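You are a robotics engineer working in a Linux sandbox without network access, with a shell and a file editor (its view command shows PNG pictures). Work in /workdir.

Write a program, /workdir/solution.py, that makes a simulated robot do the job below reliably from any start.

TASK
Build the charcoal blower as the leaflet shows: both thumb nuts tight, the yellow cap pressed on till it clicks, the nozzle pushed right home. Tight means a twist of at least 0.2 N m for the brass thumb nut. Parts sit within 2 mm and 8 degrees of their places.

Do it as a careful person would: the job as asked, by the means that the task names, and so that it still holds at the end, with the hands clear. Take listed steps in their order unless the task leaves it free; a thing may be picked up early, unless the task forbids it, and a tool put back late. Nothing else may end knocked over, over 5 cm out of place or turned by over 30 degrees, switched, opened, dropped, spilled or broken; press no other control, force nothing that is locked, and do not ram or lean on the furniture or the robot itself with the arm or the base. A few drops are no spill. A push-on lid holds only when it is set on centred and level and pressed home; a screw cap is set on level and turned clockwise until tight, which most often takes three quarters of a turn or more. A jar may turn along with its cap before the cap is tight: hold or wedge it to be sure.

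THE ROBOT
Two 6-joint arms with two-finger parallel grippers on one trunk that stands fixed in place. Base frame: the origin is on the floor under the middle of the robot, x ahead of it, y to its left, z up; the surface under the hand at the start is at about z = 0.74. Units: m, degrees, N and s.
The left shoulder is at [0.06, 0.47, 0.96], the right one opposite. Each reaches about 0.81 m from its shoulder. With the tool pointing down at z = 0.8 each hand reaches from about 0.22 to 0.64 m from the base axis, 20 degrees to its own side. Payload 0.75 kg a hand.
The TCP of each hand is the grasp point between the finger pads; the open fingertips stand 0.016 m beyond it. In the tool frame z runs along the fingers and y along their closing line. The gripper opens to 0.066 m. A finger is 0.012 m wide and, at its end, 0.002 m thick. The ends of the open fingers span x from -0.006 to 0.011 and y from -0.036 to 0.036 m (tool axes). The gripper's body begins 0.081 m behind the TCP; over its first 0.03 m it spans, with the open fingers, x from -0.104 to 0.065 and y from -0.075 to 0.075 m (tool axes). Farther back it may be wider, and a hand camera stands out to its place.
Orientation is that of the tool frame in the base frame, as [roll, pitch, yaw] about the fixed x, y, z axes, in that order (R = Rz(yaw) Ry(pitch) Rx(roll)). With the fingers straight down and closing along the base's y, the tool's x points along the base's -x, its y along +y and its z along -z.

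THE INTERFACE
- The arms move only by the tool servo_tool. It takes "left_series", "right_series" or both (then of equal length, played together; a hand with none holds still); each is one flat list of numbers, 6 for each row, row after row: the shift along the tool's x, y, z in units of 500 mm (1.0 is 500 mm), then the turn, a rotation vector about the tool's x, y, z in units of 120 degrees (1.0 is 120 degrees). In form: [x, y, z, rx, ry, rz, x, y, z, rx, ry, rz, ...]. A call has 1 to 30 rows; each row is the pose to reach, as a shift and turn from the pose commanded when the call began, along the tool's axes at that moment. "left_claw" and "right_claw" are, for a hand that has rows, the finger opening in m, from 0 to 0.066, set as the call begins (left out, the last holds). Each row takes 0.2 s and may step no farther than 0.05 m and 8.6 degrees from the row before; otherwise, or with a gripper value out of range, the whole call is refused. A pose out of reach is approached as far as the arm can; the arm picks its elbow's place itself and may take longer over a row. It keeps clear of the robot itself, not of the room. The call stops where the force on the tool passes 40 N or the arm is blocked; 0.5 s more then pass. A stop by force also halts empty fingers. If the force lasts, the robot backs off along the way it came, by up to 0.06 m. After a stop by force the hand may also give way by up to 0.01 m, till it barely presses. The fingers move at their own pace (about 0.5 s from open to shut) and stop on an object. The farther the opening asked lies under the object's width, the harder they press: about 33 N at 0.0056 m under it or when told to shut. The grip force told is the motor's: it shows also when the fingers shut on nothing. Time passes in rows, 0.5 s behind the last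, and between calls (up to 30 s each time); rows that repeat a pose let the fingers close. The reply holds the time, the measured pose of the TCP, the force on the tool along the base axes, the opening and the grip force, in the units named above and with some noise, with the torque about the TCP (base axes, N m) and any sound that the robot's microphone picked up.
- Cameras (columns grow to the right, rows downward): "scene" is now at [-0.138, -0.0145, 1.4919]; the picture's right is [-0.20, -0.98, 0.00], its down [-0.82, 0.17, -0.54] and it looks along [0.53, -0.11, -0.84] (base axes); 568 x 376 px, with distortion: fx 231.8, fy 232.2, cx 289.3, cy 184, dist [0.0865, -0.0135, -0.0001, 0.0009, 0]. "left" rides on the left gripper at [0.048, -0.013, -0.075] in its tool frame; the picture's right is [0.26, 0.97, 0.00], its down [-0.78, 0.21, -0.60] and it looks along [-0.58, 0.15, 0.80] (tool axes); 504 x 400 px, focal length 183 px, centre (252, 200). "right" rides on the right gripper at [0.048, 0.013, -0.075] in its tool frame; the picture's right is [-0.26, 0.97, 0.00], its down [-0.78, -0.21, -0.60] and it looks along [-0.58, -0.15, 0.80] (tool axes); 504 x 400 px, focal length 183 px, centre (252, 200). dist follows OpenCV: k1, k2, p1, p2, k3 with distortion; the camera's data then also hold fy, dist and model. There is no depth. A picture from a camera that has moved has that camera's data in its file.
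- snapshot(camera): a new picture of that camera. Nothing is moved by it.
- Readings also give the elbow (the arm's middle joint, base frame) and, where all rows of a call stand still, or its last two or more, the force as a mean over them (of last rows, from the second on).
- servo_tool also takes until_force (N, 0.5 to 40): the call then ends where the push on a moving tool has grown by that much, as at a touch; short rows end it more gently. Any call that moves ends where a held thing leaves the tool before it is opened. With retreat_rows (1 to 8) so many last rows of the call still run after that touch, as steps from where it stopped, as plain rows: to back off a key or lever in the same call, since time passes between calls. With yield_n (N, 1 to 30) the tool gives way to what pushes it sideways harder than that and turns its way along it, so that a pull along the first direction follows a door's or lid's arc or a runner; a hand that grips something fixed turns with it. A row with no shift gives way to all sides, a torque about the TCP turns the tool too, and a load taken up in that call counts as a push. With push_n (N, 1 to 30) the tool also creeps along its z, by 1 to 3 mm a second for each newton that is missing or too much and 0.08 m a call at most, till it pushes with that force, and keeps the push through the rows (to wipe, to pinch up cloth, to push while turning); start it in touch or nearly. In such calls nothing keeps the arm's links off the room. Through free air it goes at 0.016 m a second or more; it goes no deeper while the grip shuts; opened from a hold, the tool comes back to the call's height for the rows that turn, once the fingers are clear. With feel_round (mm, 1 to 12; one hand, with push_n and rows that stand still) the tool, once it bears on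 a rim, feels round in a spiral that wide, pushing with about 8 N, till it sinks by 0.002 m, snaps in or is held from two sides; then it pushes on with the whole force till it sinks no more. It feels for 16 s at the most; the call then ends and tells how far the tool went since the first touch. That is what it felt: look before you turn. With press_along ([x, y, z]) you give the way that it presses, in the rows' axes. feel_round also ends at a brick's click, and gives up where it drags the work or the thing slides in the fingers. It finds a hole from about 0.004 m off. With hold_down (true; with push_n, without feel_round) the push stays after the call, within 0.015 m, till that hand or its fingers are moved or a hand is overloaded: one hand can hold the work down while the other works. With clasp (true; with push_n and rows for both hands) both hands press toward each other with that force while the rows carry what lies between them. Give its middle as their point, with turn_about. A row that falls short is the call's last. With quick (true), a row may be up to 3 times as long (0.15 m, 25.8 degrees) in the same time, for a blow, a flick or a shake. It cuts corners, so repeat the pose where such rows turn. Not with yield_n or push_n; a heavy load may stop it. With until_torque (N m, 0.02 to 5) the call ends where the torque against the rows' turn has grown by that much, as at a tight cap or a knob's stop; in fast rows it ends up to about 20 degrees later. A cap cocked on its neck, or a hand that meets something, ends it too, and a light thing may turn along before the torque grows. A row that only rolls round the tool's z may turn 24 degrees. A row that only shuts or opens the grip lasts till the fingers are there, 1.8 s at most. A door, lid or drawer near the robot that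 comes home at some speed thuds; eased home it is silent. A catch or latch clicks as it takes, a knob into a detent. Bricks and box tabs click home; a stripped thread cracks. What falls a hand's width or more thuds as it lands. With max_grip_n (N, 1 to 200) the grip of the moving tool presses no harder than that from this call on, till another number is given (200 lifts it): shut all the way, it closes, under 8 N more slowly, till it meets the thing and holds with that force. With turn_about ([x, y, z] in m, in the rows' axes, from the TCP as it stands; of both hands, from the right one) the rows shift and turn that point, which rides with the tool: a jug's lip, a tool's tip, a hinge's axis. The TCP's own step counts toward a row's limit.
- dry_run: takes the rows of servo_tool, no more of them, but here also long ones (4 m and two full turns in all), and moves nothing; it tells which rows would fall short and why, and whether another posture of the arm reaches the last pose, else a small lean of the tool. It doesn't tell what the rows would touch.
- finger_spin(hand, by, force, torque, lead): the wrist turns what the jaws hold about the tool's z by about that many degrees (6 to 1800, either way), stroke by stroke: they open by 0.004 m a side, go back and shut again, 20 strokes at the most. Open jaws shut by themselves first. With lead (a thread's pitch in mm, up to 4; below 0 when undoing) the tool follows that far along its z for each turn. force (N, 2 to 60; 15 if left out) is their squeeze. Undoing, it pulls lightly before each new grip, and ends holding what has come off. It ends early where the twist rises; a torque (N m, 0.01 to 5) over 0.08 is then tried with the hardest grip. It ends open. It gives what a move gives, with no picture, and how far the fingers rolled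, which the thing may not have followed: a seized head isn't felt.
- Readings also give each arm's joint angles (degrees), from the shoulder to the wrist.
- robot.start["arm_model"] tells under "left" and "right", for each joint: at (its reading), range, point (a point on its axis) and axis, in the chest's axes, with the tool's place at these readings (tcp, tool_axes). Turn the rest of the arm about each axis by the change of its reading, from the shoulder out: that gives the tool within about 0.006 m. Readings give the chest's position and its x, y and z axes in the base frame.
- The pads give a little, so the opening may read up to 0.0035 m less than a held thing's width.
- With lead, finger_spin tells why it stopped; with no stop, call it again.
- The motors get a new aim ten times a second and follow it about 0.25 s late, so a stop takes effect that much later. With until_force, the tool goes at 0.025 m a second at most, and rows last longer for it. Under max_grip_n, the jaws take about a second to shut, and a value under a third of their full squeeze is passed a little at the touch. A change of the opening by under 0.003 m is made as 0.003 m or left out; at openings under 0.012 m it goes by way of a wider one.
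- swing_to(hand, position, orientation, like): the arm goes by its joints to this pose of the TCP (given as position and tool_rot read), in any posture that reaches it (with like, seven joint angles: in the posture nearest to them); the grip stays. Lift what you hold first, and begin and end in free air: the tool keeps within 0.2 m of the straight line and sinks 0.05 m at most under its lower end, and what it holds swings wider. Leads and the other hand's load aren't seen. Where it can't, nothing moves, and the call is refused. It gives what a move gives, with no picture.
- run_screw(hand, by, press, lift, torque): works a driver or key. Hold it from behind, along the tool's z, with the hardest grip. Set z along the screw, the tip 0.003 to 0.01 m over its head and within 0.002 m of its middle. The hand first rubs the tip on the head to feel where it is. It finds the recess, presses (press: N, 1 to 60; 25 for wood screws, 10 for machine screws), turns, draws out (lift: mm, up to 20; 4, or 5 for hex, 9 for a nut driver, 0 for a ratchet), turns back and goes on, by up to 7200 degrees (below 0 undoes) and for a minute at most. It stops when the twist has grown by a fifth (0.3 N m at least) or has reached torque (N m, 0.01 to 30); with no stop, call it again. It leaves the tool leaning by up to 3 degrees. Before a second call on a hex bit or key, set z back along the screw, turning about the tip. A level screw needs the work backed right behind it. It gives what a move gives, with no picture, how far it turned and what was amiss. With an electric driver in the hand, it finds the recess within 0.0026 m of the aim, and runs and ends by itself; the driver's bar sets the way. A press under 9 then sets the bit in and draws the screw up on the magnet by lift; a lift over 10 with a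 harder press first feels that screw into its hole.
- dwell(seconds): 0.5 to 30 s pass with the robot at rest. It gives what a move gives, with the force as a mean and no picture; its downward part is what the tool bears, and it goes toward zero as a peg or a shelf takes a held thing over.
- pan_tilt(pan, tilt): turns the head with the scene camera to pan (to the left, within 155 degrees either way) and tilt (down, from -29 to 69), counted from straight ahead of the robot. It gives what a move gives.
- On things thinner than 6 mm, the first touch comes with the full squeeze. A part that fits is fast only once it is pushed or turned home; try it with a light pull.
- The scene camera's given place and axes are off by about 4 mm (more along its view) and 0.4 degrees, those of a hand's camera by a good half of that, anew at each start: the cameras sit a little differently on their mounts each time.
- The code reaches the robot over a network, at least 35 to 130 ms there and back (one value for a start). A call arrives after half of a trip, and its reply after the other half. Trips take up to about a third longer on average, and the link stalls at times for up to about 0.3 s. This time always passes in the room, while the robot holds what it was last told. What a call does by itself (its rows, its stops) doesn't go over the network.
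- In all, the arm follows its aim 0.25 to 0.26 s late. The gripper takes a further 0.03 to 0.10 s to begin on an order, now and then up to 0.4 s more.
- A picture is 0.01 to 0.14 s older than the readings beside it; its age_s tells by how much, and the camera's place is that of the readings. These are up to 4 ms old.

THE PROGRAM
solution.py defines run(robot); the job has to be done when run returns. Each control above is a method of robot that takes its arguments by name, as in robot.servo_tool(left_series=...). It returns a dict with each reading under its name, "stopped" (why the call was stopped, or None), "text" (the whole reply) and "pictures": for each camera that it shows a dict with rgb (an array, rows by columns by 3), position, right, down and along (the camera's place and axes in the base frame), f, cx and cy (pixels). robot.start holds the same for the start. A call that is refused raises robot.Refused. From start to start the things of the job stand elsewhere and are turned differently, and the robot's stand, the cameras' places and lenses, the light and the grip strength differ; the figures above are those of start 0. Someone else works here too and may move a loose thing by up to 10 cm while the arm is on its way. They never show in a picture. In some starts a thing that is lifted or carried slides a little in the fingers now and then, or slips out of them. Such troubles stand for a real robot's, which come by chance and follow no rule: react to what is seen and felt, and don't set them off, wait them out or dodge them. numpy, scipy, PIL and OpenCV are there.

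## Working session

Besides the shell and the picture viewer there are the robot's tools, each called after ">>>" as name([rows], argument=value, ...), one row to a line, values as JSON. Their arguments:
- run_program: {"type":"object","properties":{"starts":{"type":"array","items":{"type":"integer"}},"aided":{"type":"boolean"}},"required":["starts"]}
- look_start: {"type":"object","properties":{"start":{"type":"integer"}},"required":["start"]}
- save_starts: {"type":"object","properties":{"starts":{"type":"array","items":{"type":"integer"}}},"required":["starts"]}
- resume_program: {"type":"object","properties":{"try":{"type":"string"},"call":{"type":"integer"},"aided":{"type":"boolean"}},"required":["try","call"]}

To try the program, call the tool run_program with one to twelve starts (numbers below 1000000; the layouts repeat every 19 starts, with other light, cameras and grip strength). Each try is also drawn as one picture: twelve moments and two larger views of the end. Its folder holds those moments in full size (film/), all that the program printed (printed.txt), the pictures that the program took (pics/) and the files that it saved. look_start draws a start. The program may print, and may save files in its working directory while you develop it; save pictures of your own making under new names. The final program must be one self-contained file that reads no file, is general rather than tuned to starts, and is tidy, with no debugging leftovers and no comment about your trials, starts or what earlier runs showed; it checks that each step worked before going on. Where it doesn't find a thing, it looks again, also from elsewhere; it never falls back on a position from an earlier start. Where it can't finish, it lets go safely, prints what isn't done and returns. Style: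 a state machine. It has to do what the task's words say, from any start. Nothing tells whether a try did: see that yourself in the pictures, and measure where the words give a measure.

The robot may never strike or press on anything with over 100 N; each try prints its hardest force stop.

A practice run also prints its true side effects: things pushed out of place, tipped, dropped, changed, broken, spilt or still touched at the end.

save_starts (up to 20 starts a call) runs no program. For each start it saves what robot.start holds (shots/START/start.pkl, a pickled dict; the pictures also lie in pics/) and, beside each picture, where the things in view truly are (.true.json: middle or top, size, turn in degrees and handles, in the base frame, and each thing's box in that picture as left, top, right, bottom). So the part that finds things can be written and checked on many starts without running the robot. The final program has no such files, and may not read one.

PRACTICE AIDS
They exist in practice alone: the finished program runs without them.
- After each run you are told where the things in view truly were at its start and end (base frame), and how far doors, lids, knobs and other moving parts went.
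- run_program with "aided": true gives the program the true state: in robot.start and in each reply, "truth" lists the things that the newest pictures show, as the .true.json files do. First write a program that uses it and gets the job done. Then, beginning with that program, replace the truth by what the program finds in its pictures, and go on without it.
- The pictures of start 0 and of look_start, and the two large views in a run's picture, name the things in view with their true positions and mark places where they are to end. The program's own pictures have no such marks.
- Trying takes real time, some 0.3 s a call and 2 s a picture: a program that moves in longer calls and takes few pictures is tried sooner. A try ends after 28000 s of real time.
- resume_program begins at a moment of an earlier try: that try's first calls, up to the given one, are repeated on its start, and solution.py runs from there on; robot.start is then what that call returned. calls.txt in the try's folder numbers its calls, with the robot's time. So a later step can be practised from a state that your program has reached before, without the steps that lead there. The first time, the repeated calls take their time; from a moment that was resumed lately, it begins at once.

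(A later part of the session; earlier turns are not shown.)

>>> run_program(starts=[0], aided=true)

```text
start 0: the program ran to its end; ended at 8 s after 14 calls; force stops 0; side effects: none; picture: runs/003_start0/film.png
truly, at the start (base frame, m): bronze bush middle [0.462, -0.37, 0.745], turned -42.0 degrees; fan wheel middle [0.338, 0.226, 0.761], turned 71.0 degrees; blower side plate middle [0.589, 0.18, 0.765], turned -90.0 degrees; cream double gear middle [0.379, -0.292, 0.75], turned 47.0 degrees; red crank gear middle [0.595, -0.232, 0.75], turned -54.0 degrees; blower crank middle [0.375, -0.184, 0.761], turned -137.0 degrees; blower nozzle middle [0.686, -0.201, 0.757], turned -80.0 degrees; brass thumb nut middle [0.389, 0.079, 0.747], turned -101.0 degrees; brass thumb nut middle [0.443, 0.112, 0.747], turned -70.0 degrees; yellow crank cap middle [0.445, -0.021, 0.747], turned 111.0 degrees; blue blower case middle [0.587, -0.045, 0.77], turned -90.0 degrees
truly, at the end (base frame, m): fan wheel middle [0.338, 0.226, 0.761], turned 71.0 degrees; blower side plate middle [0.589, 0.18, 0.765], turned -90.0 degrees; cream double gear middle [0.379, -0.292, 0.75], turned 47.0 degrees; red crank gear middle [0.595, -0.232, 0.75], turned -54.0 degrees; blower crank middle [0.375, -0.184, 0.761], turned -137.0 degrees; blower nozzle middle [0.686, -0.201, 0.757], turned -80.0 degrees; brass thumb nut middle [0.389, 0.079, 0.747], turned -101.0 degrees; brass thumb nut middle [0.443, 0.112, 0.747], turned -70.0 degrees; yellow crank cap middle [0.445, -0.021, 0.747], turned 111.0 degrees; blue blower case middle [0.587, -0.045, 0.77], turned -90.0 degrees; blower leaflet middle [0.83, -0.035, 0.873], turned -91.0 degrees; blue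 faucet lever middle [0.478, 0.502, 0.746], turned -140.0 degrees; blue gland nut middle [0.46, 0.59, 0.748], turned -90.0 degrees; brass spindle middle [0.57, 0.51, 0.766], turned -90.0 degrees; black seat ring middle [0.55, 0.58, 0.745], turned -90.0 degrees
043], 'left_tool_rot': [179.5, -1.3, 179.7], 'left_ft_force': [3.6, -2.5, 0.9], 'left_moment': [0.02, 0.04, 0.06], 'left_finger_gap': 0.0661, 'left_gripper_force': 0.1, 'left_joint angles': [22.8, -7.4, 0.0, 101.7, 0.1, 87.1, 22.5], 'left_elbow': [0.0792, 0.4621, 1.265], 'right_position': [0.6819, -0.1264, 0.9388], 'right_tool_rot': [-177.2, 57.5, -178.1], 'right_ft_force': [10.3, 7.1, -1.2], 'right_moment': [0.0, 0.06, -0.03], 'right_finger_gap': 0.0661, 'right_gripper_force': 0.1, 'right_joint angles': [37.5, 52.9, 0.0, 46.2, -51.2, 42.8, 64.0], 'right_elbow': [0.278, -0.303, 1.0929], 'chest position': [0.0001, 0.0, 0.96], 'chest axes': [[1.0, 0.0, 0.0], [0.0, 1.0, 0.0], [0.0, 0.0, 1.0]], 'head pan, tilt': [-11.8, 57.2]} []
taken
refused it found no way there; nothing moved
refused it found no way there; nothing moved
{'stopped': None, 'clock': 6.8, 'left_position': [0.3505, 0.3478, 1.0429], 'left_tool_rot': [179.5, -1.3, 179.7], 'left_ft_force': [3.5, -2.0, 1.3], 'left_moment': [-0.03, 0.01, 0.05], 'left_finger_gap': 0.0661, 'left_gripper_force': 0.0, 'left_joint angles': [22.8, -7.4, 0.0, 101.7, 0.1, 87.1, 22.4], 'left_elbow': [0.0792, 0.4621, 1.265], 'right_position': [0.6803, -0.1242, 0.8806], 'right_tool_rot': [-179.2, 59.0, -179.9], 'right_ft_force': [1.8, 1.0, 1.9], 'right_moment': [-0.05, 0.06, -0.02], 'right_finger_gap': 0.0661, 'right_gripper_force': 0.1, 'right_joint angles': [37.8, 56.4, 0.0, 51.6, -62.2, 37.2, 78.3], 'right_elbow': [0.2838, -0.297, 1.076], 'chest position': [0.0001, 0.0, 0.96], 'chest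 axes': [[1.0, 0.0, 0.0], [0.0, 1.0, 0.0], [0.0, 0.0, 1.0]], 'head pan, tilt': [-11.8, 57.2]} []
taken
{'stopped': None, 'clock': 8.0, 'left_position': [0.3505, 0.3479, 1.0428], 'left_tool_rot': [179.5, -1.3, 179.7], 'left_ft_force': [3.0, -1.7, 1.1], 'left_moment': [-0.02, 0.0, 0.06], 'left_finger_gap': 0.0661, 'left_gripper_force': 0.0, 'left_joint angles': [22.8, -7.4, 0.0, 101.7, 0.1, 87.1, 22.4], 'left_elbow': [0.0792, 0.4621, 1.265], 'right_position': [0.6603, -0.1245, 0.8418], 'right_tool_rot': [-179.4, 49.6, 179.9], 'right_ft_force': [0.2, -0.8, 1.8], 'right_moment': [0.07, -0.04, 0.01], 'right_finger_gap': 0.0661, 'right_gripper_force': 0.0, 'right_joint angles': [37.8, 57.4, 0.0, 52.1, -49.1, 39.1, 68.8], 'right_elbow': [0.285, -0.2951, 1.0719], 'chest position': [0.0001, 0.0, 0.96], 'chest axes': [[1.0, 0.0, 0.0], [0.0, 1.0, 0.0], [0.0, 0.0, 1.0]], 'head pan, tilt': [-11.8, 57.2]} []
taken
refused it found no way there; nothing moved
```

```bash
cd /workdir; ls -R runs/003_start0; cut -c1-900 runs/003_start0/printed.txt | head -50; cat runs/003_start0/calls.txt | cut -c1-200
```

```text
runs/003_start0:
calls.txt
film
film.png
pics
printed.txt
solution.py

runs/003_start0/film:
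00_0s.png
01_0s.png
02_6s.png
03_6s.png
04_6s.png
05_6s.png
06_8s.png
07_8s.png
08_8s.png
09_8s.png
10_8s.png
11_8s.png

runs/003_start0/pics:
000_left.json
000_left.png
000_right.json
000_right.png
000_scene.json
000_scene.png
004_right.json
004_right.png
007_right.json
007_right.png
011_right.json
011_right.png
013_right.json
013_right.png
015_scene.json
015_scene.png
['Refused', 'start']
{'stopped': None, 'clock': 1.0, 'left_position': [0.3482, 0.0575, 1.0239], 'left_tool_rot': [178.7, -0.9, 179.8], 'left_ft_force': [-0.6, 1.0, -0.5], 'left_mean force': [-0.37, 0.6, -0.32], 'left_moment': [-0.04, -0.04, 0.0], 'left_finger_gap': 0.0661, 'left_gripper_force': 0.0, 'left_joint angles': [55.0, 32.6, 0.0, 49.2, 0.0, 99.8, 54.8], 'left_elbow': [0.1811, 0.2969, 1.1811], 'right_position': [0.3408, -0.2409, 1.0532], 'right_tool_rot': [-179.3, -1.1, -179.8], 'right_ft_force': [-1.5, -0.5, -1.0], 'right_mean force': [-0.97, -0.73, -1.01], 'right_moment': [0.0, -0.04, -0.05], 'right_finger_gap': 0.0661, 'right_gripper_force': 0.1, 'right_joint angles': [39.1, 1.4, 0.0, 89.6, 0.1, 90.3, 38.9], 'right_elbow': [0.1119, -0.428, 1.2581], "right joints allow a turn about the tool's z of": [130.0, -210.0], 'chest position': [0.0001, 0.0, 0.96], 'chest axes': [[1.0, 0.0, 0.0], [0.0, 1.0, 0.
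clock: 1.0
left_position: [0.3482, 0.0575, 1.0239]
left_tool_rot: [178.7, -0.9, 179.8]
left_ft_force: [-0.6, 1.0, -0.5]
left_mean force: [-0.37, 0.6, -0.32]
left_moment: [-0.04, -0.04, 0.0]
left_finger_gap: 0.0661
left_gripper_force: 0.0
left_joint angles: [55.0, 32.6, 0.0, 49.2, 0.0, 99.8, 54.8]
left_elbow: [0.1811, 0.2969, 1.1811]
right_position: [0.3408, -0.2409, 1.0532]
right_tool_rot: [-179.3, -1.1, -179.8]
right_ft_force: [-1.5, -0.5, -1.0]
right_mean force: [-0.97, -0.73, -1.01]
right_moment: [0.0, -0.04, -0.05]
right_finger_gap: 0.0661
right_gripper_force: 0.1
right_joint angles: [39.1, 1.4, 0.0, 89.6, 0.1, 90.3, 38.9]
right_elbow: [0.1119, -0.428, 1.2581]
right joints allow a turn about the tool's z of: [130.0, -210.0]
chest position: [0.0001, 0.0, 0.96]
chest axes: [[1.0, 0.0, 0.0], [0.0, 1.0, 0.0], [0.0, 0.0, 1.0]]
head pan, tilt: [-11.8, 57.2]
0.29198551177978516
{'stopped': None, 'clock': 2.8, 'left_position': [0.3506, 0.3473, 1.0433], 'left_tool_rot': [179.5, -1.2, 179.8], 'left_ft_force': [4.8, -2.5, 1.5], 'left_moment': [-0.01, 0.05, 0.04], 'left_finger_gap': 0.0661, 'left_gripper_force': 0.1, 'left_joint angles': [22.8, -7.3, 0.0, 101.5, 0.1, 87.1, 22.6], 'left_elbow': [0.0792, 0.4621, 1.265], 'right_position': [0.3409, -0.2405, 1.0531], 'right_tool_rot': [-179.3, -1.1, -179.8], 'right_ft_force': [-1.5, -1.0, -1.1], 'right_moment': [-0.02, -0.06, -0.06], 'right_finger_gap': 0.0661, 'right_gripper_force': 0.0, 'right_joint angles': [39.1, 1.4, 0.0, 89.6, 0.2, 90.3, 38.9], 'right_elbow': [0.1119, -0.428, 1.2581], 'chest position': [0.0001, 0.0, 0.96], 'chest axes': [[1.0, 0.0001, 0.0], [-0.0001, 1.0, 0.0], [0.0, 0.0, 1.0]], 'head pan, tilt': [-11.8, 57.2]} []
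clock: 2.8
left_position: [0.3506, 0.3473, 1.0433]
left_tool_rot: [179.5, -1.2, 179.8]
left_ft_force: [4.8, -2.5, 1.5]
left_moment: [-0.01, 0.05, 0.04]
left_finger_gap: 0.0661
left_gripper_force: 0.1
left_joint angles: [22.8, -7.3, 0.0, 101.5, 0.1, 87.1, 22.6]
left_elbow: [0.0792, 0.4621, 1.265]
right_position: [0.3409, -0.2405, 1.0531]
right_tool_rot: [-179.3, -1.1, -179.8]
right_ft_force: [-1.5, -1.0, -1.1]
right_moment: [-0.02, -0.06, -0.06]
right_finger_gap: 0.0661
right_gripper_force: 0.0
right_joint angles: [39.1, 1.4, 0.0, 89.6, 0.2, 90.3, 38.9]
right_elbow: [0.1119, -0.428, 1.2581]
chest position: [0.0001, 0.0, 0.96]
chest axes: [[1.0, 0.0001, 0.0], [-0.0001, 1.0, 0.0], [0.0, 0.0, 1.0]]
head pan, tilt: [-11.8, 57.2]
{'stopped': None, 'clock': 4.6, 'left_position': [0.3503, 0.3477, 1.043], 'left_tool_rot': [179.5, -1.3, 179.8], 'left_ft_force': [3.5, -1.6, 0.9], 'left_moment': [0.0, -0.03, 0.04], 'left_finger_gap': 0.0661, 'left_gripper_force': 0.1, 'left_joint angles': [22.8, -7.4, 0.0, 101.6, 0.1, 87.1, 22.5], 'left_elbow': [0.0792, 0.4621, 1.265], 'right_position': [0.6175, -0.0644, 0.9131], 'right_tool_rot': [-178.1, 48.2, -178.7], 'right_ft_force': [-7.6, -7.1, 0.2], 'right_moment': [-0.05, 0.06, 0.01], 'right_finger_gap': 0.0661, 'right_gripper_force': 0.0, 'right_joint angles': [45.0, 55.1, 0.0, 41.9, -42.0, 53.6, 61.2], 'right_elbow': [0.2579, -0.272, 1.083], 'chest position': [0.0001, 0.0, 0.96], 'chest axes': [[1.0, 0.0, 0.0], [0.0, 1.0, 0.0], [0.0, 0.0, 1.0]], 'head pan, tilt': [-11.8, 57.2]} []
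taken
{'stopped': None, 'clock': 5.7, 'left_position': [0.3502, 0.3478, 1.043], 'left_tool_rot': [179.5, -1.3, 179.7], 'left_ft_force': [3.6, -2.5, 0.9], 'left_moment': [0.02, 0.04, 0.06], 'left_finger_gap': 0.0661, 'left_gripper_force': 0.1, 'left_joint angles': [22.8, -7.4, 0.0, 101.7, 0.1, 87.1, 22.5], 'left_elbow': [0.0792, 0.4621, 1.265], 'right_position': [0.6819, -0.1264, 0.9388], 'right_tool_rot': [-177.2, 57.5, -178.1], 'right_ft_force': [10.3, 7.1, -1.2], 'right_moment': [0.0, 0.06, -0.03], 'right_finger_gap': 0.0661, 'right_gripper_force': 0.1, 'right_joint angles': [37.5, 52.9, 0.0, 46.2, -51.2, 42.8, 64.0], 'right_elbow': [0.278, -0.303, 1.0929], 'chest position': [0.0001, 0.0, 0.96], 'chest axes': [[1.0, 0.0, 0.0], [0.0, 1.0, 0.0], [0.0, 0.0, 1.0]], 'head pan, tilt': [-11.8, 57.2]} []
1 1.0 s servo_tool
2 2.8 s swing_to
3 4.6 s swing_to
4 4.7 s snapshot
5 5.7 s swing_to
6 5.7 s snapshot
7 6.8 s swing_to
8 6.9 s snapshot
9 8.0 s swing_to
10 8.0 s snapshot
11 8.2 s snapshot
```

```bash
cd /workdir; python3 -c "
import cv2,numpy as np
ims=[cv2.rotate(cv2.imread(f'runs/003_start0/pics/{n}_right.png'),cv2.ROTATE_180) for n in ['004','007','011','013']]
ims=[cv2.resize(i,None,fx=1.8,fy=1.8,interpolation=cv2.INTER_CUBIC) for i in ims]
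cv2.imwrite('viz/a.png',np.vstack([np.hstack(ims[:2]),np.hstack(ims[2:])]))
"
```

```text
(no output)
```

View /workdir/viz/a.png

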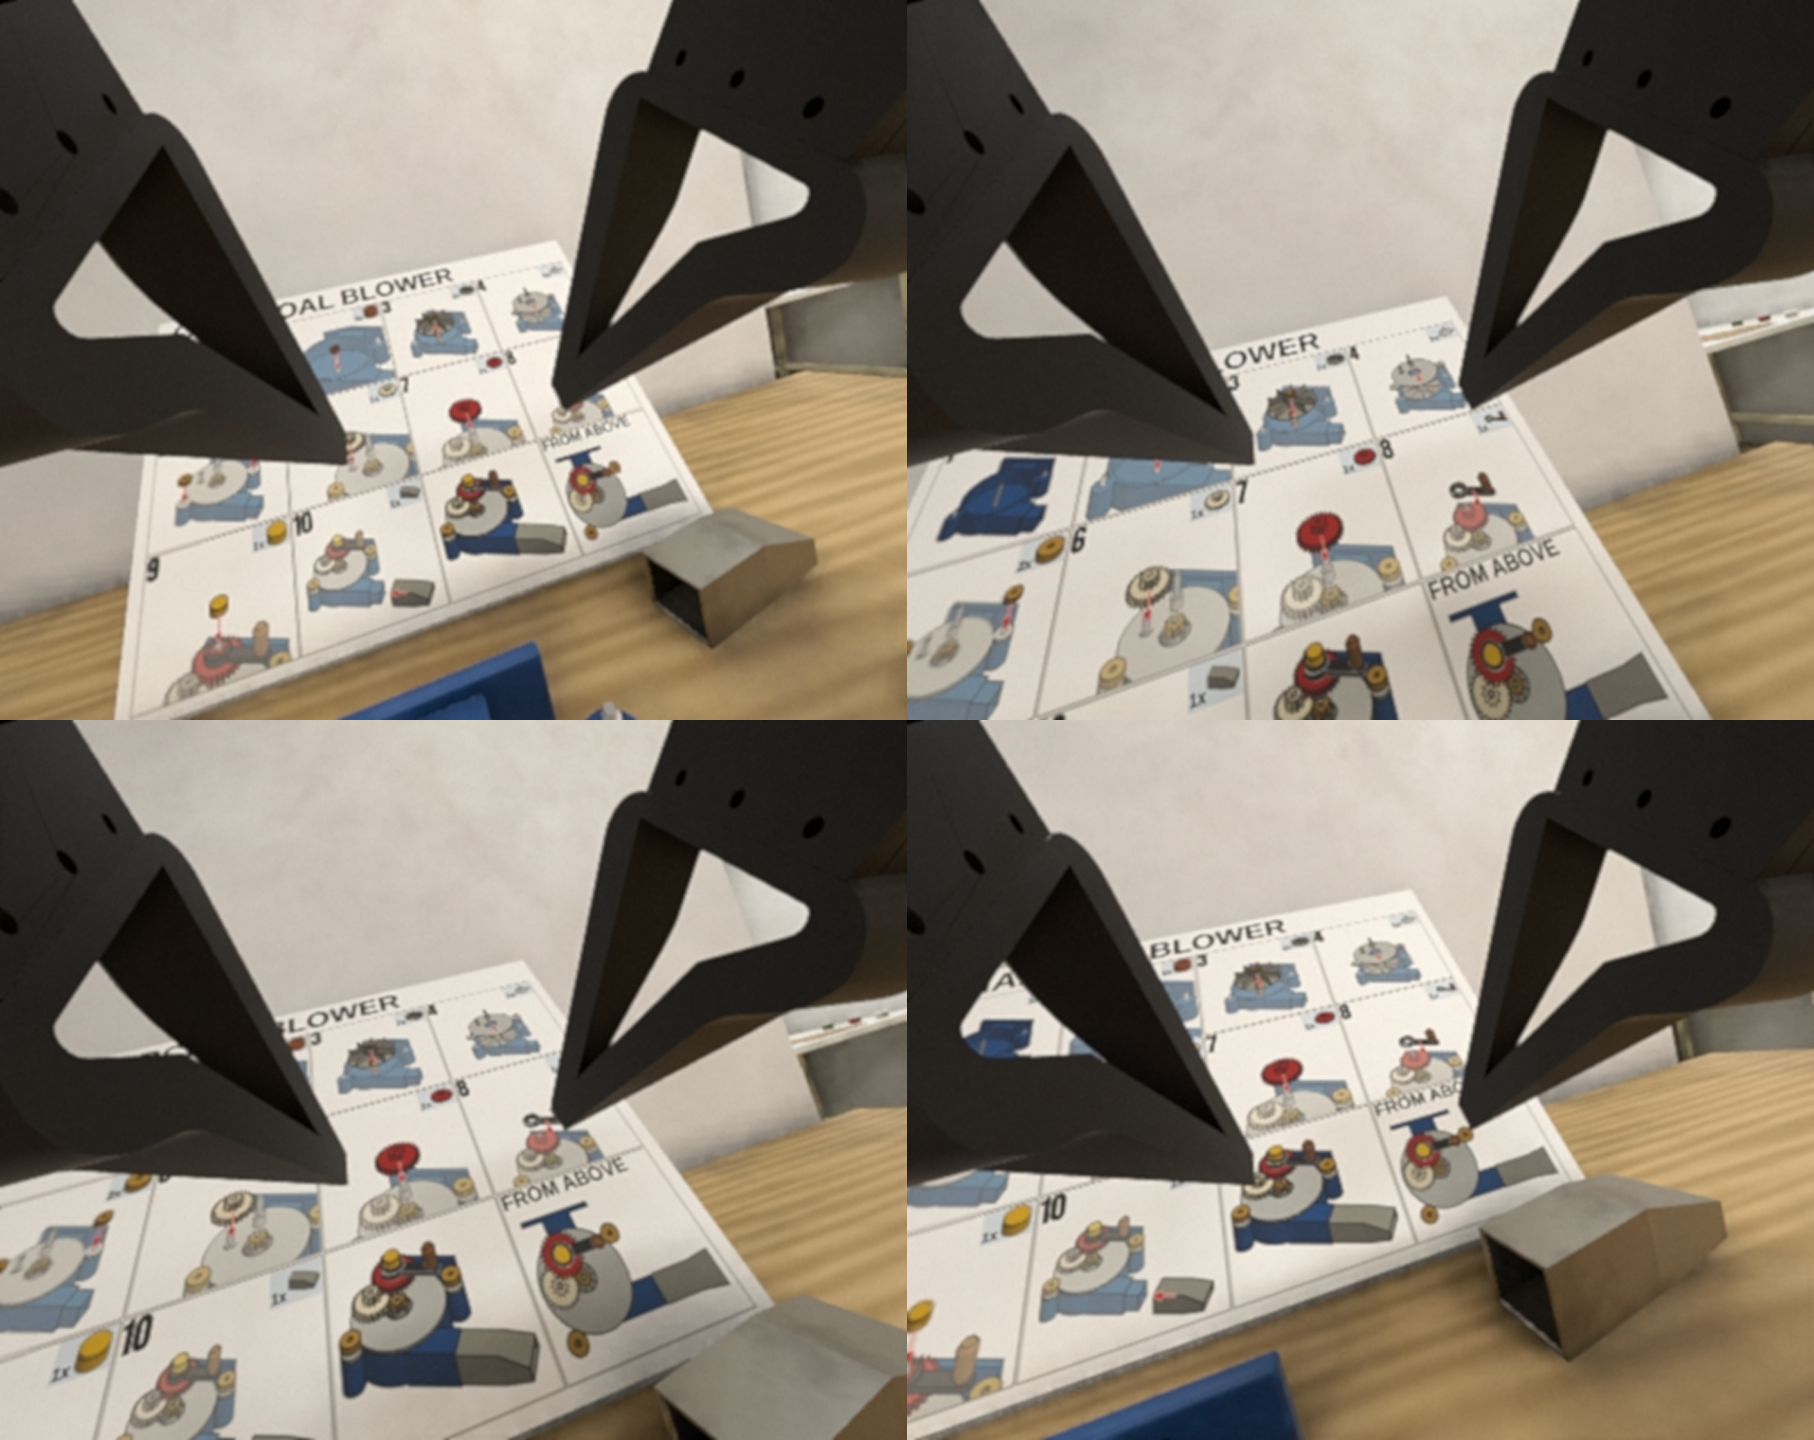

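```bash
cd /workdir; python3 -c "
import cv2,numpy as np,pickle
for s in range(19):
    st=pickle.load(open(f'shots/{s}/start.pkl','rb'))
    o=[]
    for c in ['scene','left','right']:
        p=st['pictures'][c]; g=cv2.cvtColor(p['rgb'],cv2.COLOR_RGB2GRAY).astype(np.float32)
        gx=cv2.Sobel(g,cv2.CV_32F,1,0)/8;gy=cv2.Sobel(g,cv2.CV_32F,0,1)/8
        m=np.hypot(gx,gy)
        gb=cv2.GaussianBlur(g,(0,0),2); mb=np.hypot(cv2.Sobel(gb,cv2.CV_32F,1,0)/8,cv2.Sobel(gb,cv2.CV_32F,0,1)/8)
        sel=mb>np.percentile(mb,99.5)
        noise=np.median(np.abs(g-cv2.medianBlur(g,3)))
        o.append('%s f%.1f c(%.0f,%.0f) sharp %.2f n%.1f mean %d %s'%(c[0],p['f'],p['cx'],p['cy'],np.percentile(m[sel],90)/np.percentile(mb[sel],90),(g-cv2.GaussianBlur(g,(0,0),1.5))[mb<1].std(),g.mean(),'D' if 'dist' in p else ''))
    print(s,' | '.join(o), st['arm_model']['left']['point'][1], st['chest position'])
"
python3 -c "
import cv2,numpy as np
ims=[cv2.imread(f'shots/{s}/pics/000_{c}.png') for s in [1,3,4,7,8,12] for c in ['left','right']]
cv2.imwrite('viz/a.png',np.vstack([np.hstack(ims[r*4:r*4+4]) for r in range(3)]))
"
```

```text
0 s f231.8 c(289,184) sharp 2.92 n3.2 mean 116 D | l f183.4 c(252,200) sharp 2.84 n3.3 mean 119  | r f183.4 c(252,200) sharp 2.03 n2.1 mean 137  [0.06, 0.47, 0.0] [0.0001, 0.0, 0.96]
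1 s f225.4 c(289,184) sharp 3.12 n3.3 mean 103 D | l f183.4 c(252,200) sharp 2.75 n2.7 mean 102  | r f183.4 c(252,200) sharp 2.07 n3.0 mean 121  [0.06, 0.47, 0.0] [-0.0, 0.0, 0.96]
2 s f260.7 c(289,184) sharp 2.65 n2.5 mean 103 D | l f183.4 c(252,200) sharp 1.97 n2.1 mean 94  | r f183.4 c(252,200) sharp 2.95 n4.1 mean 113  [0.06, 0.47, 0.0] [-0.0, 0.0, 0.96]
3 s f208.8 c(289,184) sharp 2.74 n3.1 mean 112 D | l f183.4 c(252,200) sharp 2.72 n2.9 mean 94  | r f183.4 c(252,200) sharp 2.82 n3.2 mean 112  [0.06, 0.47, 0.0] [-0.0, 0.0, 0.9598]
4 s f212.2 c(289,184) sharp 2.67 n2.9 mean 141 D | l f183.4 c(252,200) sharp 3.26 n3.1 mean 95  | r f183.4 c(252,200) sharp 3.12 n4.3 mean 137  [0.06, 0.47, 0.0] [0.0, 0.0003, 0.96]
5 s f274.3 c(289,184) sharp 2.66 n2.6 mean 111 D | l f183.4 c(252,200) sharp 2.36 n2.1 mean 88  | r f183.4 c(252,200) sharp 2.31 n2.9 mean 108  [0.06, 0.47, 0.0] [-0.0001, -0.0001, 0.96]
6 s f242.5 c(289,184) sharp 2.94 n2.8 mean 120 D | l f183.4 c(252,200) sharp 2.75 n2.8 mean 105  | r f183.4 c(252,200) sharp 2.41 n2.7 mean 119  [0.06, 0.47, 0.0] [-0.0001, -0.0001, 0.9599]
7 s f283.1 c(289,184) sharp 3.17 n3.2 mean 105 D | l f183.4 c(252,200) sharp 2.22 n2.4 mean 95  | r f183.4 c(252,200) sharp 2.55 n2.8 mean 105  [0.06, 0.47, 0.0] [0.0, -0.0, 0.96]
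8 s f261.6 c(289,184) sharp 2.67 n2.7 mean 105 D | l f183.4 c(252,200) sharp 1.88 n2.1 mean 110  | r f183.4 c(252,200) sharp 2.03 n2.5 mean 114  [0.06, 0.47, 0.0] [-0.0001, 0.0, 0.9601]
9 s f212.8 c(289,184) sharp 3.05 n3.5 mean 100 D | l f183.4 c(252,200) sharp 3.05 n2.9 mean 90  | r f183.4 c(252,200) sharp 2.00 n2.3 mean 102  [0.06, 0.47, 0.0] [0.0, -0.0001, 0.9598]
10 s f272.6 c(289,184) sharp 2.66 n2.6 mean 102 D | l f183.4 c(252,200) sharp 2.26 n2.1 mean 104  | r f183.4 c(252,200) sharp 2.51 n2.8 mean 98  [0.06, 0.47, 0.0] [-0.0001, 0.0001, 0.96]
11 s f269.0 c(289,184) sharp 3.16 n3.8 mean 120 D | l f183.4 c(252,200) sharp 2.42 n2.3 mean 111  | r f183.4 c(252,200) sharp 2.05 n2.7 mean 140  [0.06, 0.47, 0.0] [0.0001, -0.0001, 0.96]
12 s f263.3 c(289,184) sharp 2.91 n3.5 mean 148 D | l f183.4 c(252,200) sharp 2.73 n3.4 mean 132  | r f183.4 c(252,200) sharp 2.48 n2.8 mean 122  [0.06, 0.47, 0.0] [-0.0001, 0.0, 0.9601]
13 s f210.9 c(289,184) sharp 2.72 n2.9 mean 112 D | l f183.4 c(252,200) sharp 2.74 n2.8 mean 134  | r f183.4 c(252,200) sharp 2.40 n2.4 mean 112  [0.06, 0.47, 0.0] [0.0001, -0.0, 0.96]
14 s f278.3 c(289,184) sharp 3.03 n3.5 mean 82 D | l f183.4 c(252,200) sharp 2.76 n2.8 mean 97  | r f183.4 c(252,200) sharp 2.09 n2.3 mean 105  [0.06, 0.47, 0.0] [-0.0, -0.0002, 0.9601]
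15 s f277.0 c(289,184) sharp 2.85 n3.7 mean 110 D | l f183.4 c(252,200) sharp 2.91 n2.9 mean 113  | r f183.4 c(252,200) sharp 2.69 n3.1 mean 133  [0.06, 0.47, 0.0] [-0.0001, -0.0001, 0.96]
16 s f279.4 c(289,184) sharp 3.01 n3.2 mean 125 D | l f183.4 c(252,200) sharp 3.29 n3.9 mean 98  | r f183.4 c(252,200) sharp 2.68 n2.8 mean 119  [0.06, 0.47, 0.0] [0.0001, 0.0001, 0.96]
17 s f233.4 c(289,184) sharp 2.54 n3.1 mean 112 D | l f183.4 c(252,200) sharp 3.24 n3.8 mean 111  | r f183.4 c(252,200) sharp 2.68 n3.4 mean 129  [0.06, 0.47, 0.0] [0.0001, -0.0002, 0.96]
18 s f237.2 c(289,184) sharp 2.88 n3.6 mean 126 D | l f183.4 c(252,200) sharp 3.25 n3.7 mean 100  | r f183.4 c(252,200) sharp 2.71 n3.3 mean 111  [0.06, 0.47, 0.0] [0.0, -0.0, 0.9602]
```

View /workdir/viz/a.png

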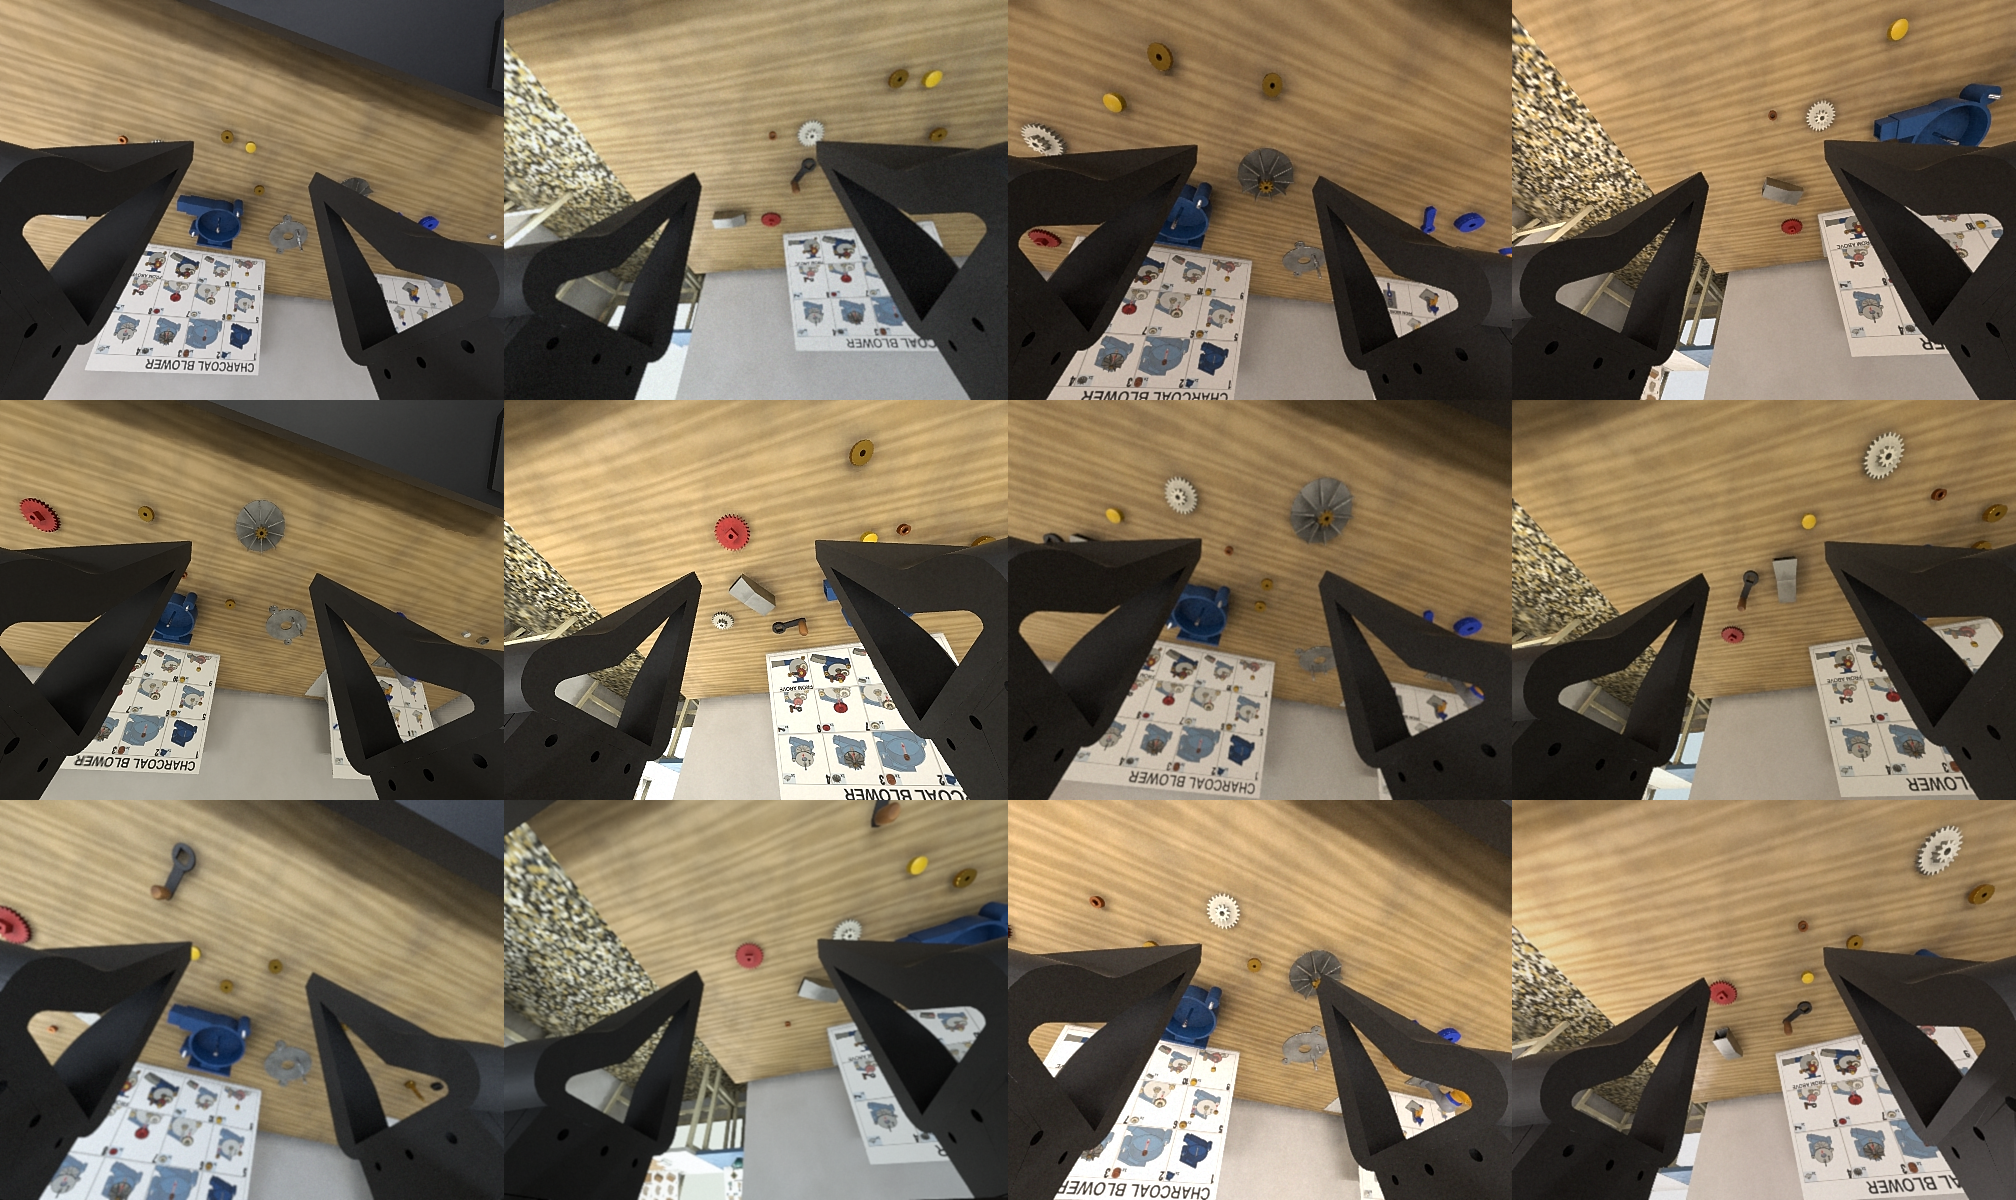

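```bash
cd /workdir; cat > dev/kin.py <<'EOF'
import numpy as np, cv2, pickle, time, math
from scipy.spatial.transform import Rotation as Rot
def rpy(v): return Rot.from_euler('xyz', v, degrees=True).as_matrix()
def torpy(R): return Rot.from_matrix(R).as_euler('xyz', degrees=True).tolist()
DOWN=np.diag([-1.,1,-1])
def Rz(a): return Rot.from_euler('z',a,degrees=True).as_matrix()
def Ry(a): return Rot.from_euler('y',a,degrees=True).as_matrix()
def Rx(a): return Rot.from_euler('x',a,degrees=True).as_matrix()
SH={'left':np.array([0.06,0.47,0.96]),'right':np.array([0.06,-0.47,0.96])}
def ik(hand,p,R):
    w=np.asarray(p)-0.2*R[:,2]-SH[hand]
    head=math.degrees(math.atan2(w[1],w[0])); r=math.hypot(w[0],w[1]); d=math.hypot(r,w[2])
    a=math.hypot(0.3,0.06); b=0.3
    if d>a+b-1e-4 or d<0.1: return None
    e=math.degrees(math.acos((d*d-a*a-b*b)/(2*a*b)))
    al=math.degrees(math.acos((a*a+d*d-b*b)/(2*a*d)))
    q2=math.degrees(math.atan2(r,w[2]))-al-11.31
    q4=e+11.31
    F=Rz(head)@Ry(q2+q4-90)
    M=F.T@R@np.array([[0,0,-1.],[0,1,0],[1,0,0]]).T.T
    z=F.T@R[:,2]
    q6=math.degrees(math.acos(np.clip(z[0],-1,1)))
    q5=math.degrees(math.atan2(z[1],-z[2]))
    G=F@Rx(q5)@Ry(q6)
    y=G.T@R[:,1]
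    q7=math.degrees(math.atan2(y[2],y[1]))
    s=1 if hand=='right' else -1
    return np.array([s*head,q2,0,q4,s*q5,q6,s*q7])
def ok(q,m=3):
    return q is not None and q[1]<70-m and q[3]>11.31+3*m and abs(q[4])<120 and q[5]<126-m and abs(q[6])<175-m
CAM={'left':np.array([0.048,-0.013,-0.075]),'right':np.array([0.048,0.013,-0.075])}
EOF
python3 -c "
import sys; sys.path.insert(0,'dev')
from kin import *
for s in [0,3]:
  st=pickle.load(open(f'shots/{s}/start.pkl','rb'))
  for h in ['left','right']:
    print(ik(h,st[h+'_position'],rpy(st[h+'_tool_rot'])).round(1),st[h+'_joint angles'])
    R=rpy(st[h+'_tool_rot']); p=st['pictures'][h]
    print(R.T@(p['position']-st[h+'_position']), (R.T@np.array([p['right'],p['down'],p['along']]).T).T.round(4).tolist())
print(ik('right',[0.6803, -0.1242, 0.8806],rpy([-179.2, 59.0, -179.9])),[37.8, 56.4, 0.0, 51.6, -62.2, 37.2, 78.3])
"
```

```text
[55.1 32.4  0.  49.4 -0.  99.6 54.9] [55.0, 32.6, 0.0, 49.2, 0.0, 99.6, 54.8]
[ 0.04721481 -0.01167402 -0.07590928] [[0.2571, 0.9665, -0.0015], [-0.7757, 0.2055, -0.5967], [-0.5764, 0.1545, 0.8024]]
[39.2  1.3  0.  89.7 -0.1 90.2 39. ] [39.1, 1.4, 0.0, 89.7, 0.0, 90.2, 38.9]
[ 0.04672189  0.01262351 -0.07425875] [[-0.2558, 0.9668, -0.002], [-0.7763, -0.2067, -0.5956], [-0.5762, -0.1508, 0.8033]]
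[5.890e+01 5.370e+01 0.000e+00 2.330e+01 1.000e-01 1.044e+02 5.850e+01] [58.9, 53.9, 0.0, 23.1, 0.1, 104.5, 58.5]
[ 0.04825205 -0.01335101 -0.0755298 ] [[0.2559, 0.9667, 0.0006], [-0.7754, 0.2056, -0.5971], [-0.5773, 0.1523, 0.8022]]
[ 9.6  4.2  0.  88.7 -0.  88.3  9.4] [9.6, 4.3, 0.0, 88.7, 0.0, 88.3, 9.4]
[ 0.04852205  0.01260455 -0.07434458] [[-0.2562, 0.9667, -0.0004], [-0.7752, -0.2057, -0.5974], [-0.5774, -0.1527, 0.802]]
[ 37.80854931  56.31014499   0.          51.72660508 -62.18682375
  37.24270778  78.36648517] [37.8, 56.4, 0.0, 51.6, -62.2, 37.2, 78.3]
```

```bash
cd /workdir; cat > dev/arm0.py <<'EOF'
class Arm:
    def __init__(s,robot,hand):
        s.r=robot; s.h=hand; s.last=robot.start; s.log=[]
    def swing(s,p,R):
        s.last=s.r.swing_to(hand=s.h,position=list(map(float,p)),orientation=torpy(R)); s.p=np.array(p,float); s.R=R
    def rows(s,path):
        out=[]
        for p,R in path:
            out+=list(s.R.T@(p-s.p)/0.5)+list(Rot.from_matrix(s.R.T@R).as_rotvec(degrees=True)/120)
        return [float(v) for v in out]
    def line(s,a,b,step=0.04,turn=8):
        rv=Rot.from_matrix(a[1].T@b[1]).as_rotvec(degrees=True)
        n=max(1,math.ceil(np.linalg.norm(b[0]-a[0])/step),math.ceil(np.linalg.norm(rv)/turn))
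        return [(a[0]+(b[0]-a[0])*k/n,a[1]@Rot.from_rotvec(rv*k/n,degrees=True).as_matrix()) for k in range(1,n+1)]
    def go(s,*poses,claw=None,step=0.04,**kw):
        path=[];a=(s.p,s.R)
        for p,R in poses:
            b=(np.array(p,float),R); path+=s.line(a,b,step); a=b
        while path:
            ch,path=path[:30],path[30:]
            args={s.h+'_series':s.rows(ch)}
            if claw is not None: args[s.h+'_claw']=claw
            s.last=s.r.servo_tool(**args,**kw); s.p,s.R=ch[-1]
            if s.last['stopped']: print('STOP',s.last['stopped']); break
        return s.last
    @property
    def pos(s): return np.array(s.last[s.h+'_position'])
    @property
    def rot(s): return rpy(s.last[s.h+'_tool_rot'])
    def snap(s,tag=''):
        s.r.dwell(seconds=0.5)
        r=s.r.snapshot(camera=s.h)
        s.log.append(dict(tag=tag,hand=s.h,pic=r['pictures'][s.h],read=s.last,truth=r.get('truth'),cmd=(s.p,s.R)))
        return r
def viewpose(hand,T,R,d,uv=(252,115)):
    sg=1 if hand=='left' else -1
    C=np.array([[0.256*sg,0.9667,0],[-0.7755,0.2057*sg,-0.597],[-0.577,0.1526*sg,0.8023]]).T
    ray=R@C@np.array([(uv[0]-252)/183.4,(uv[1]-200)/183.4,1]); ray/=np.linalg.norm(ray)
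    return np.array(T)-d*ray-R@CAM[hand]
def lowest(p,R):
    pts=np.array([[x,y,z] for x,y,z in [(0,0.036,0.016),(0,-0.036,0.016)]+[(a,b,-0.081) for a in(-0.104,0.065) for b in (-0.075,0.075)]])
    return (p+pts@R.T)[:,2].min()
EOF
cat dev/kin.py dev/arm0.py > solution.py; cat >> solution.py <<'EOF'
def run(robot):
    A={h:Arm(robot,h) for h in('left','right')}
    home={'left':[0.3,0.4,1.0],'right':[0.3,-0.4,1.0]}
    for h in A: A[h].swing(home[h],DOWN)
    r=robot.dry_run(left_series=[0,0,0,0,0,0]); print(r)
    print(robot.start['truth'] if 0 else '')
    jobs=[('left','fan',[0.314,0.143,0.76],0.782),('left','plate',[0.565,0.286,0.755],0.79),('left','nut',[0.515,0.119,0.747],0.755),('left','case',[0.587,-0.045,0.77],0.80),
      ('right','bush',[0.46,-0.002,0.745],0.76),('right','cap',[0.462,-0.055,0.745],0.76),('right','nut2',[0.342,-0.075,0.747],0.755),('right','red',[0.397,-0.271,0.75],0.761),('right','nozzle',[0.52,-0.268,0.757],0.775),
      ('right','cream',[0.583,-0.361,0.75],0.761),('right','crank',[0.631,-0.213,0.755],0.783),('right','case',[0.587,-0.045,0.77],0.80)]
    prev=None
    for h,name,T,top in jobs:
        a=A[h]
        if prev and prev!=h: A[prev].go((A[prev].p+[0,0,0.05],A[prev].R),(home[prev],DOWN))
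        prev=h
        head=math.degrees(math.atan2(T[1]-SH[h][1],T[0]-SH[h][0]))
        for yaw,lean,tdir in [(0,0,0),(0,20,0),(0,40,0),(70,10,0),(-70,10,0),(70,35,0),(-70,35,0),(0,30,60),(0,30,-60),(140,25,0),(-140,25,0)]:
            R=Rz(head+tdir)@Ry(-lean)@Rz(yaw-tdir)@DOWN
            for d in np.arange(0.09,0.3,0.005):
                p=viewpose(h,T,R,d)
                near=max(top,0.80 if np.hypot(p[0]-0.587,p[1]+0.045)<0.14 else 0.785 if name in('nozzle','crank') else 0)
                if lowest(p,R)>near+0.028 and ok(ik(h,p,R)): break
            else:
                print('no',name,yaw,lean,tdir); continue
            up=np.array([0,0,0.04])
            a.go((a.p+up,a.R),(p+up,R),(p,R))
            a.snap(f'{name}_{yaw}_{lean}_{tdir}')
            print(name,yaw,lean,tdir,round(d,3),((a.pos-p)*1000).round(1),Rot.from_matrix(a.rot@R.T).as_rotvec(degrees=True).round(1),a.last[h+'_ft_force'])
    a=A['right']
    for T in [[0.82,-0.12,0.93],[0.82,-0.03,0.93],[0.82,0.04,0.93],[0.80,0.04,0.86],[0.80,-0.03,0.86],[0.80,-0.12,0.86],[0.78,-0.12,0.79],[0.78,-0.03,0.79],[0.78,0.04,0.79]]:
        R=Rz(20)@Ry(-65)@DOWN
        for d in np.arange(0.15,0.4,0.005):
            p=viewpose('right',T,R,d,(252,130))
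            if ok(ik('right',p,R)) and lowest(p,R)>0.825: break
        else: print('no',T); continue
        a.go((p,R)); a.snap('leaf'); print(d)
    for l in A['left'].log+A['right'].log: l['read']={k:v for k,v in l['read'].items() if k!='pictures'}
    pickle.dump(A['left'].log+A['right'].log,open('log.pkl','wb'))
EOF
```

```text
(no output)
```

>>> run_program(starts=[4], aided=true)

```text
start 4: the program ran to its end; ended at 331 s after 382 calls; force stops 0; side effects: none; picture: runs/004_start4/film.png
truly, at the start (base frame, m): bronze bush middle [0.46, -0.002, 0.745], turned -36.0 degrees; fan wheel middle [0.314, 0.143, 0.761], turned 163.0 degrees; blower side plate middle [0.565, 0.286, 0.765], turned -6.0 degrees; cream double gear middle [0.583, -0.361, 0.75], turned -1.0 degrees; red crank gear middle [0.397, -0.271, 0.75], turned -152.0 degrees; blower crank middle [0.631, -0.213, 0.761], turned 99.0 degrees; blower nozzle middle [0.52, -0.268, 0.757], turned -144.0 degrees; brass thumb nut middle [0.515, 0.119, 0.747], turned -80.0 degrees; brass thumb nut middle [0.342, -0.075, 0.747], turned -32.0 degrees; yellow crank cap middle [0.462, -0.055, 0.747], turned 88.0 degrees; blue blower case middle [0.587, -0.045, 0.77], turned -90.0 degrees
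truly, at the end (base frame, m): bronze bush middle [0.46, -0.002, 0.745], turned -36.0 degrees; fan wheel middle [0.314, 0.143, 0.761], turned 163.0 degrees; blower side plate middle [0.565, 0.286, 0.765], turned -6.0 degrees; cream double gear middle [0.583, -0.361, 0.75], turned -1.0 degrees; red crank gear middle [0.397, -0.271, 0.75], turned -152.0 degrees; blower crank middle [0.631, -0.213, 0.761], turned 99.0 degrees; blower nozzle middle [0.52, -0.268, 0.757], turned -144.0 degrees; brass thumb nut middle [0.515, 0.119, 0.747], turned -80.0 degrees; brass thumb nut middle [0.342, -0.075, 0.747], turned -32.0 degrees; yellow crank cap middle [0.462, -0.055, 0.747], turned 88.0 degrees
 6.4]
nozzle -140 25 0 0.175 [-147.6  158.9  347.4] [ -5.4  23.2 -17. ] [6.1, 6.2, 4.9]
cream 0 0 0 0.135 [-278.5  226.4  379.8] [   2.2    0.9 -145.5] [5.1, 6.3, 6.3]
cream 0 20 0 0.13 [-261.6  229.7  380.4] [  25.    13.6 -143.3] [2.5, 3.0, 0.7]
cream 0 40 0 0.2 [-189.2  239.9  341.2] [  47.8   26.2 -137.3] [-1.1, -1.9, -3.5]
cream 70 10 0 0.14 [-264.8  194.9  389.5] [-14.7  -1.4 143.9] [5.4, 5.4, 5.8]
cream -70 10 0 0.14 [-262.7  234.2  391.4] [  7.1   9.3 -74.9] [3.7, 3.6, 3.2]
cream 70 35 0 0.16 [-228.1  204.4  382.7] [-47.2   1.6 137.7] [5.0, 5.2, 6.8]
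cream -70 35 0 0.165 [-226.5  235.1  384.3] [ 19.   33.3 -72. ] [0.2, -1.7, -2.3]
cream 0 30 60 0.155 [-277.8  246.5  389.2] [   3.6   40.9 -140.2] [-1.5, -1.4, -3.4]
cream 0 30 -60 0.15 [-265.9  180.7  391.4] [  37.7  -18.7 -141.3] [4.5, 6.1, 5.8]
cream 140 25 0 0.155 [-229.3  200.7  396.3] [-19.7  14.2  73.2] [3.3, 4.1, 3.4]
cream -140 25 0 0.16 [-226.9  223.1  395.4] [-1.3 22.3 -4.8] [5.2, 7.6, 6.5]
no crank 0 0 0
crank 0 20 0 0.15 [-317.5   65.   384. ] [  26.6   18.7 -154.9] [-1.4, -1.9, -3.7]
crank 0 40 0 0.16 [-288.7   76.8  387.4] [  49.2   34.9 -147.6] [4.5, 5.4, 5.8]
crank 70 10 0 0.16 [-318.1   38.7  384.7] [-14.5  -5.  131.2] [4.7, 6.2, 6.5]
crank -70 10 0 0.16 [-323.8   69.3  386.4] [  7.9  10.3 -87.2] [-0.6, -1.5, -3.7]
crank 70 35 0 0.185 [-274.5   61.9  377.4] [-45.5  -5.  125.5] [4.6, 4.7, 6.1]
crank -70 35 0 0.19 [-276.9   83.2  379.1] [ 17.9  36.2 -83.3] [4.1, 3.6, 4.0]
crank 0 30 60 0.18 [-339.2   94.6  382.8] [   1.2   45.  -151.1] [2.3, 2.5, 2.4]
crank 0 30 -60 0.195 [-294.2    8.5  370.5] [  43.9  -13.5 -153.3] [4.2, 4.8, 5.9]
crank 140 25 0 0.175 [-285.8   51.1  392.2] [-20.1   9.8  60.6] [1.7, 1.2, 0.8]
crank -140 25 0 0.18 [-288.2   67.5  391.1] [ -2.5  21.3 -17. ] [-1.3, -2.1, -5.3]
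no case 0 0 0
case 0 20 0 0.155 [-286. -116.  385.] [  27.9   25.9 -168.4] [4.0, 4.1, 5.3]
case 0 40 0 0.16 [-262.9  -98.4  391.5] [  49.7   45.9 -159.4] [4.9, 5.8, 6.1]
no case 70 10 0
no case -70 10 0
case 70 35 0 0.185 [-246.6 -105.4  378.7] [-42.6 -12.5 110.8] [5.1, 5.1, 7.9]
case -70 35 0 0.19 [-254.6  -84.7  378.2] [ 14.9  39.9 -96.6] [1.7, 2.7, 1.9]
no case 0 30 60
no case 0 30 -60
case 140 25 0 0.175 [-253.7 -114.1  387.8] [-20.1   5.7  46.1] [5.3, 4.7, 6.8]
case -140 25 0 0.18 [-260.   -97.4  385.2] [ -3.8  20.3 -31.2] [1.3, 3.0, 1.3]
0.155
0.20000000000000004
0.2500000000000001
0.23000000000000007
0.18500000000000003
0.15
no [0.78, -0.12, 0.79]
no [0.78, -0.03, 0.79]
0.28500000000000014
```

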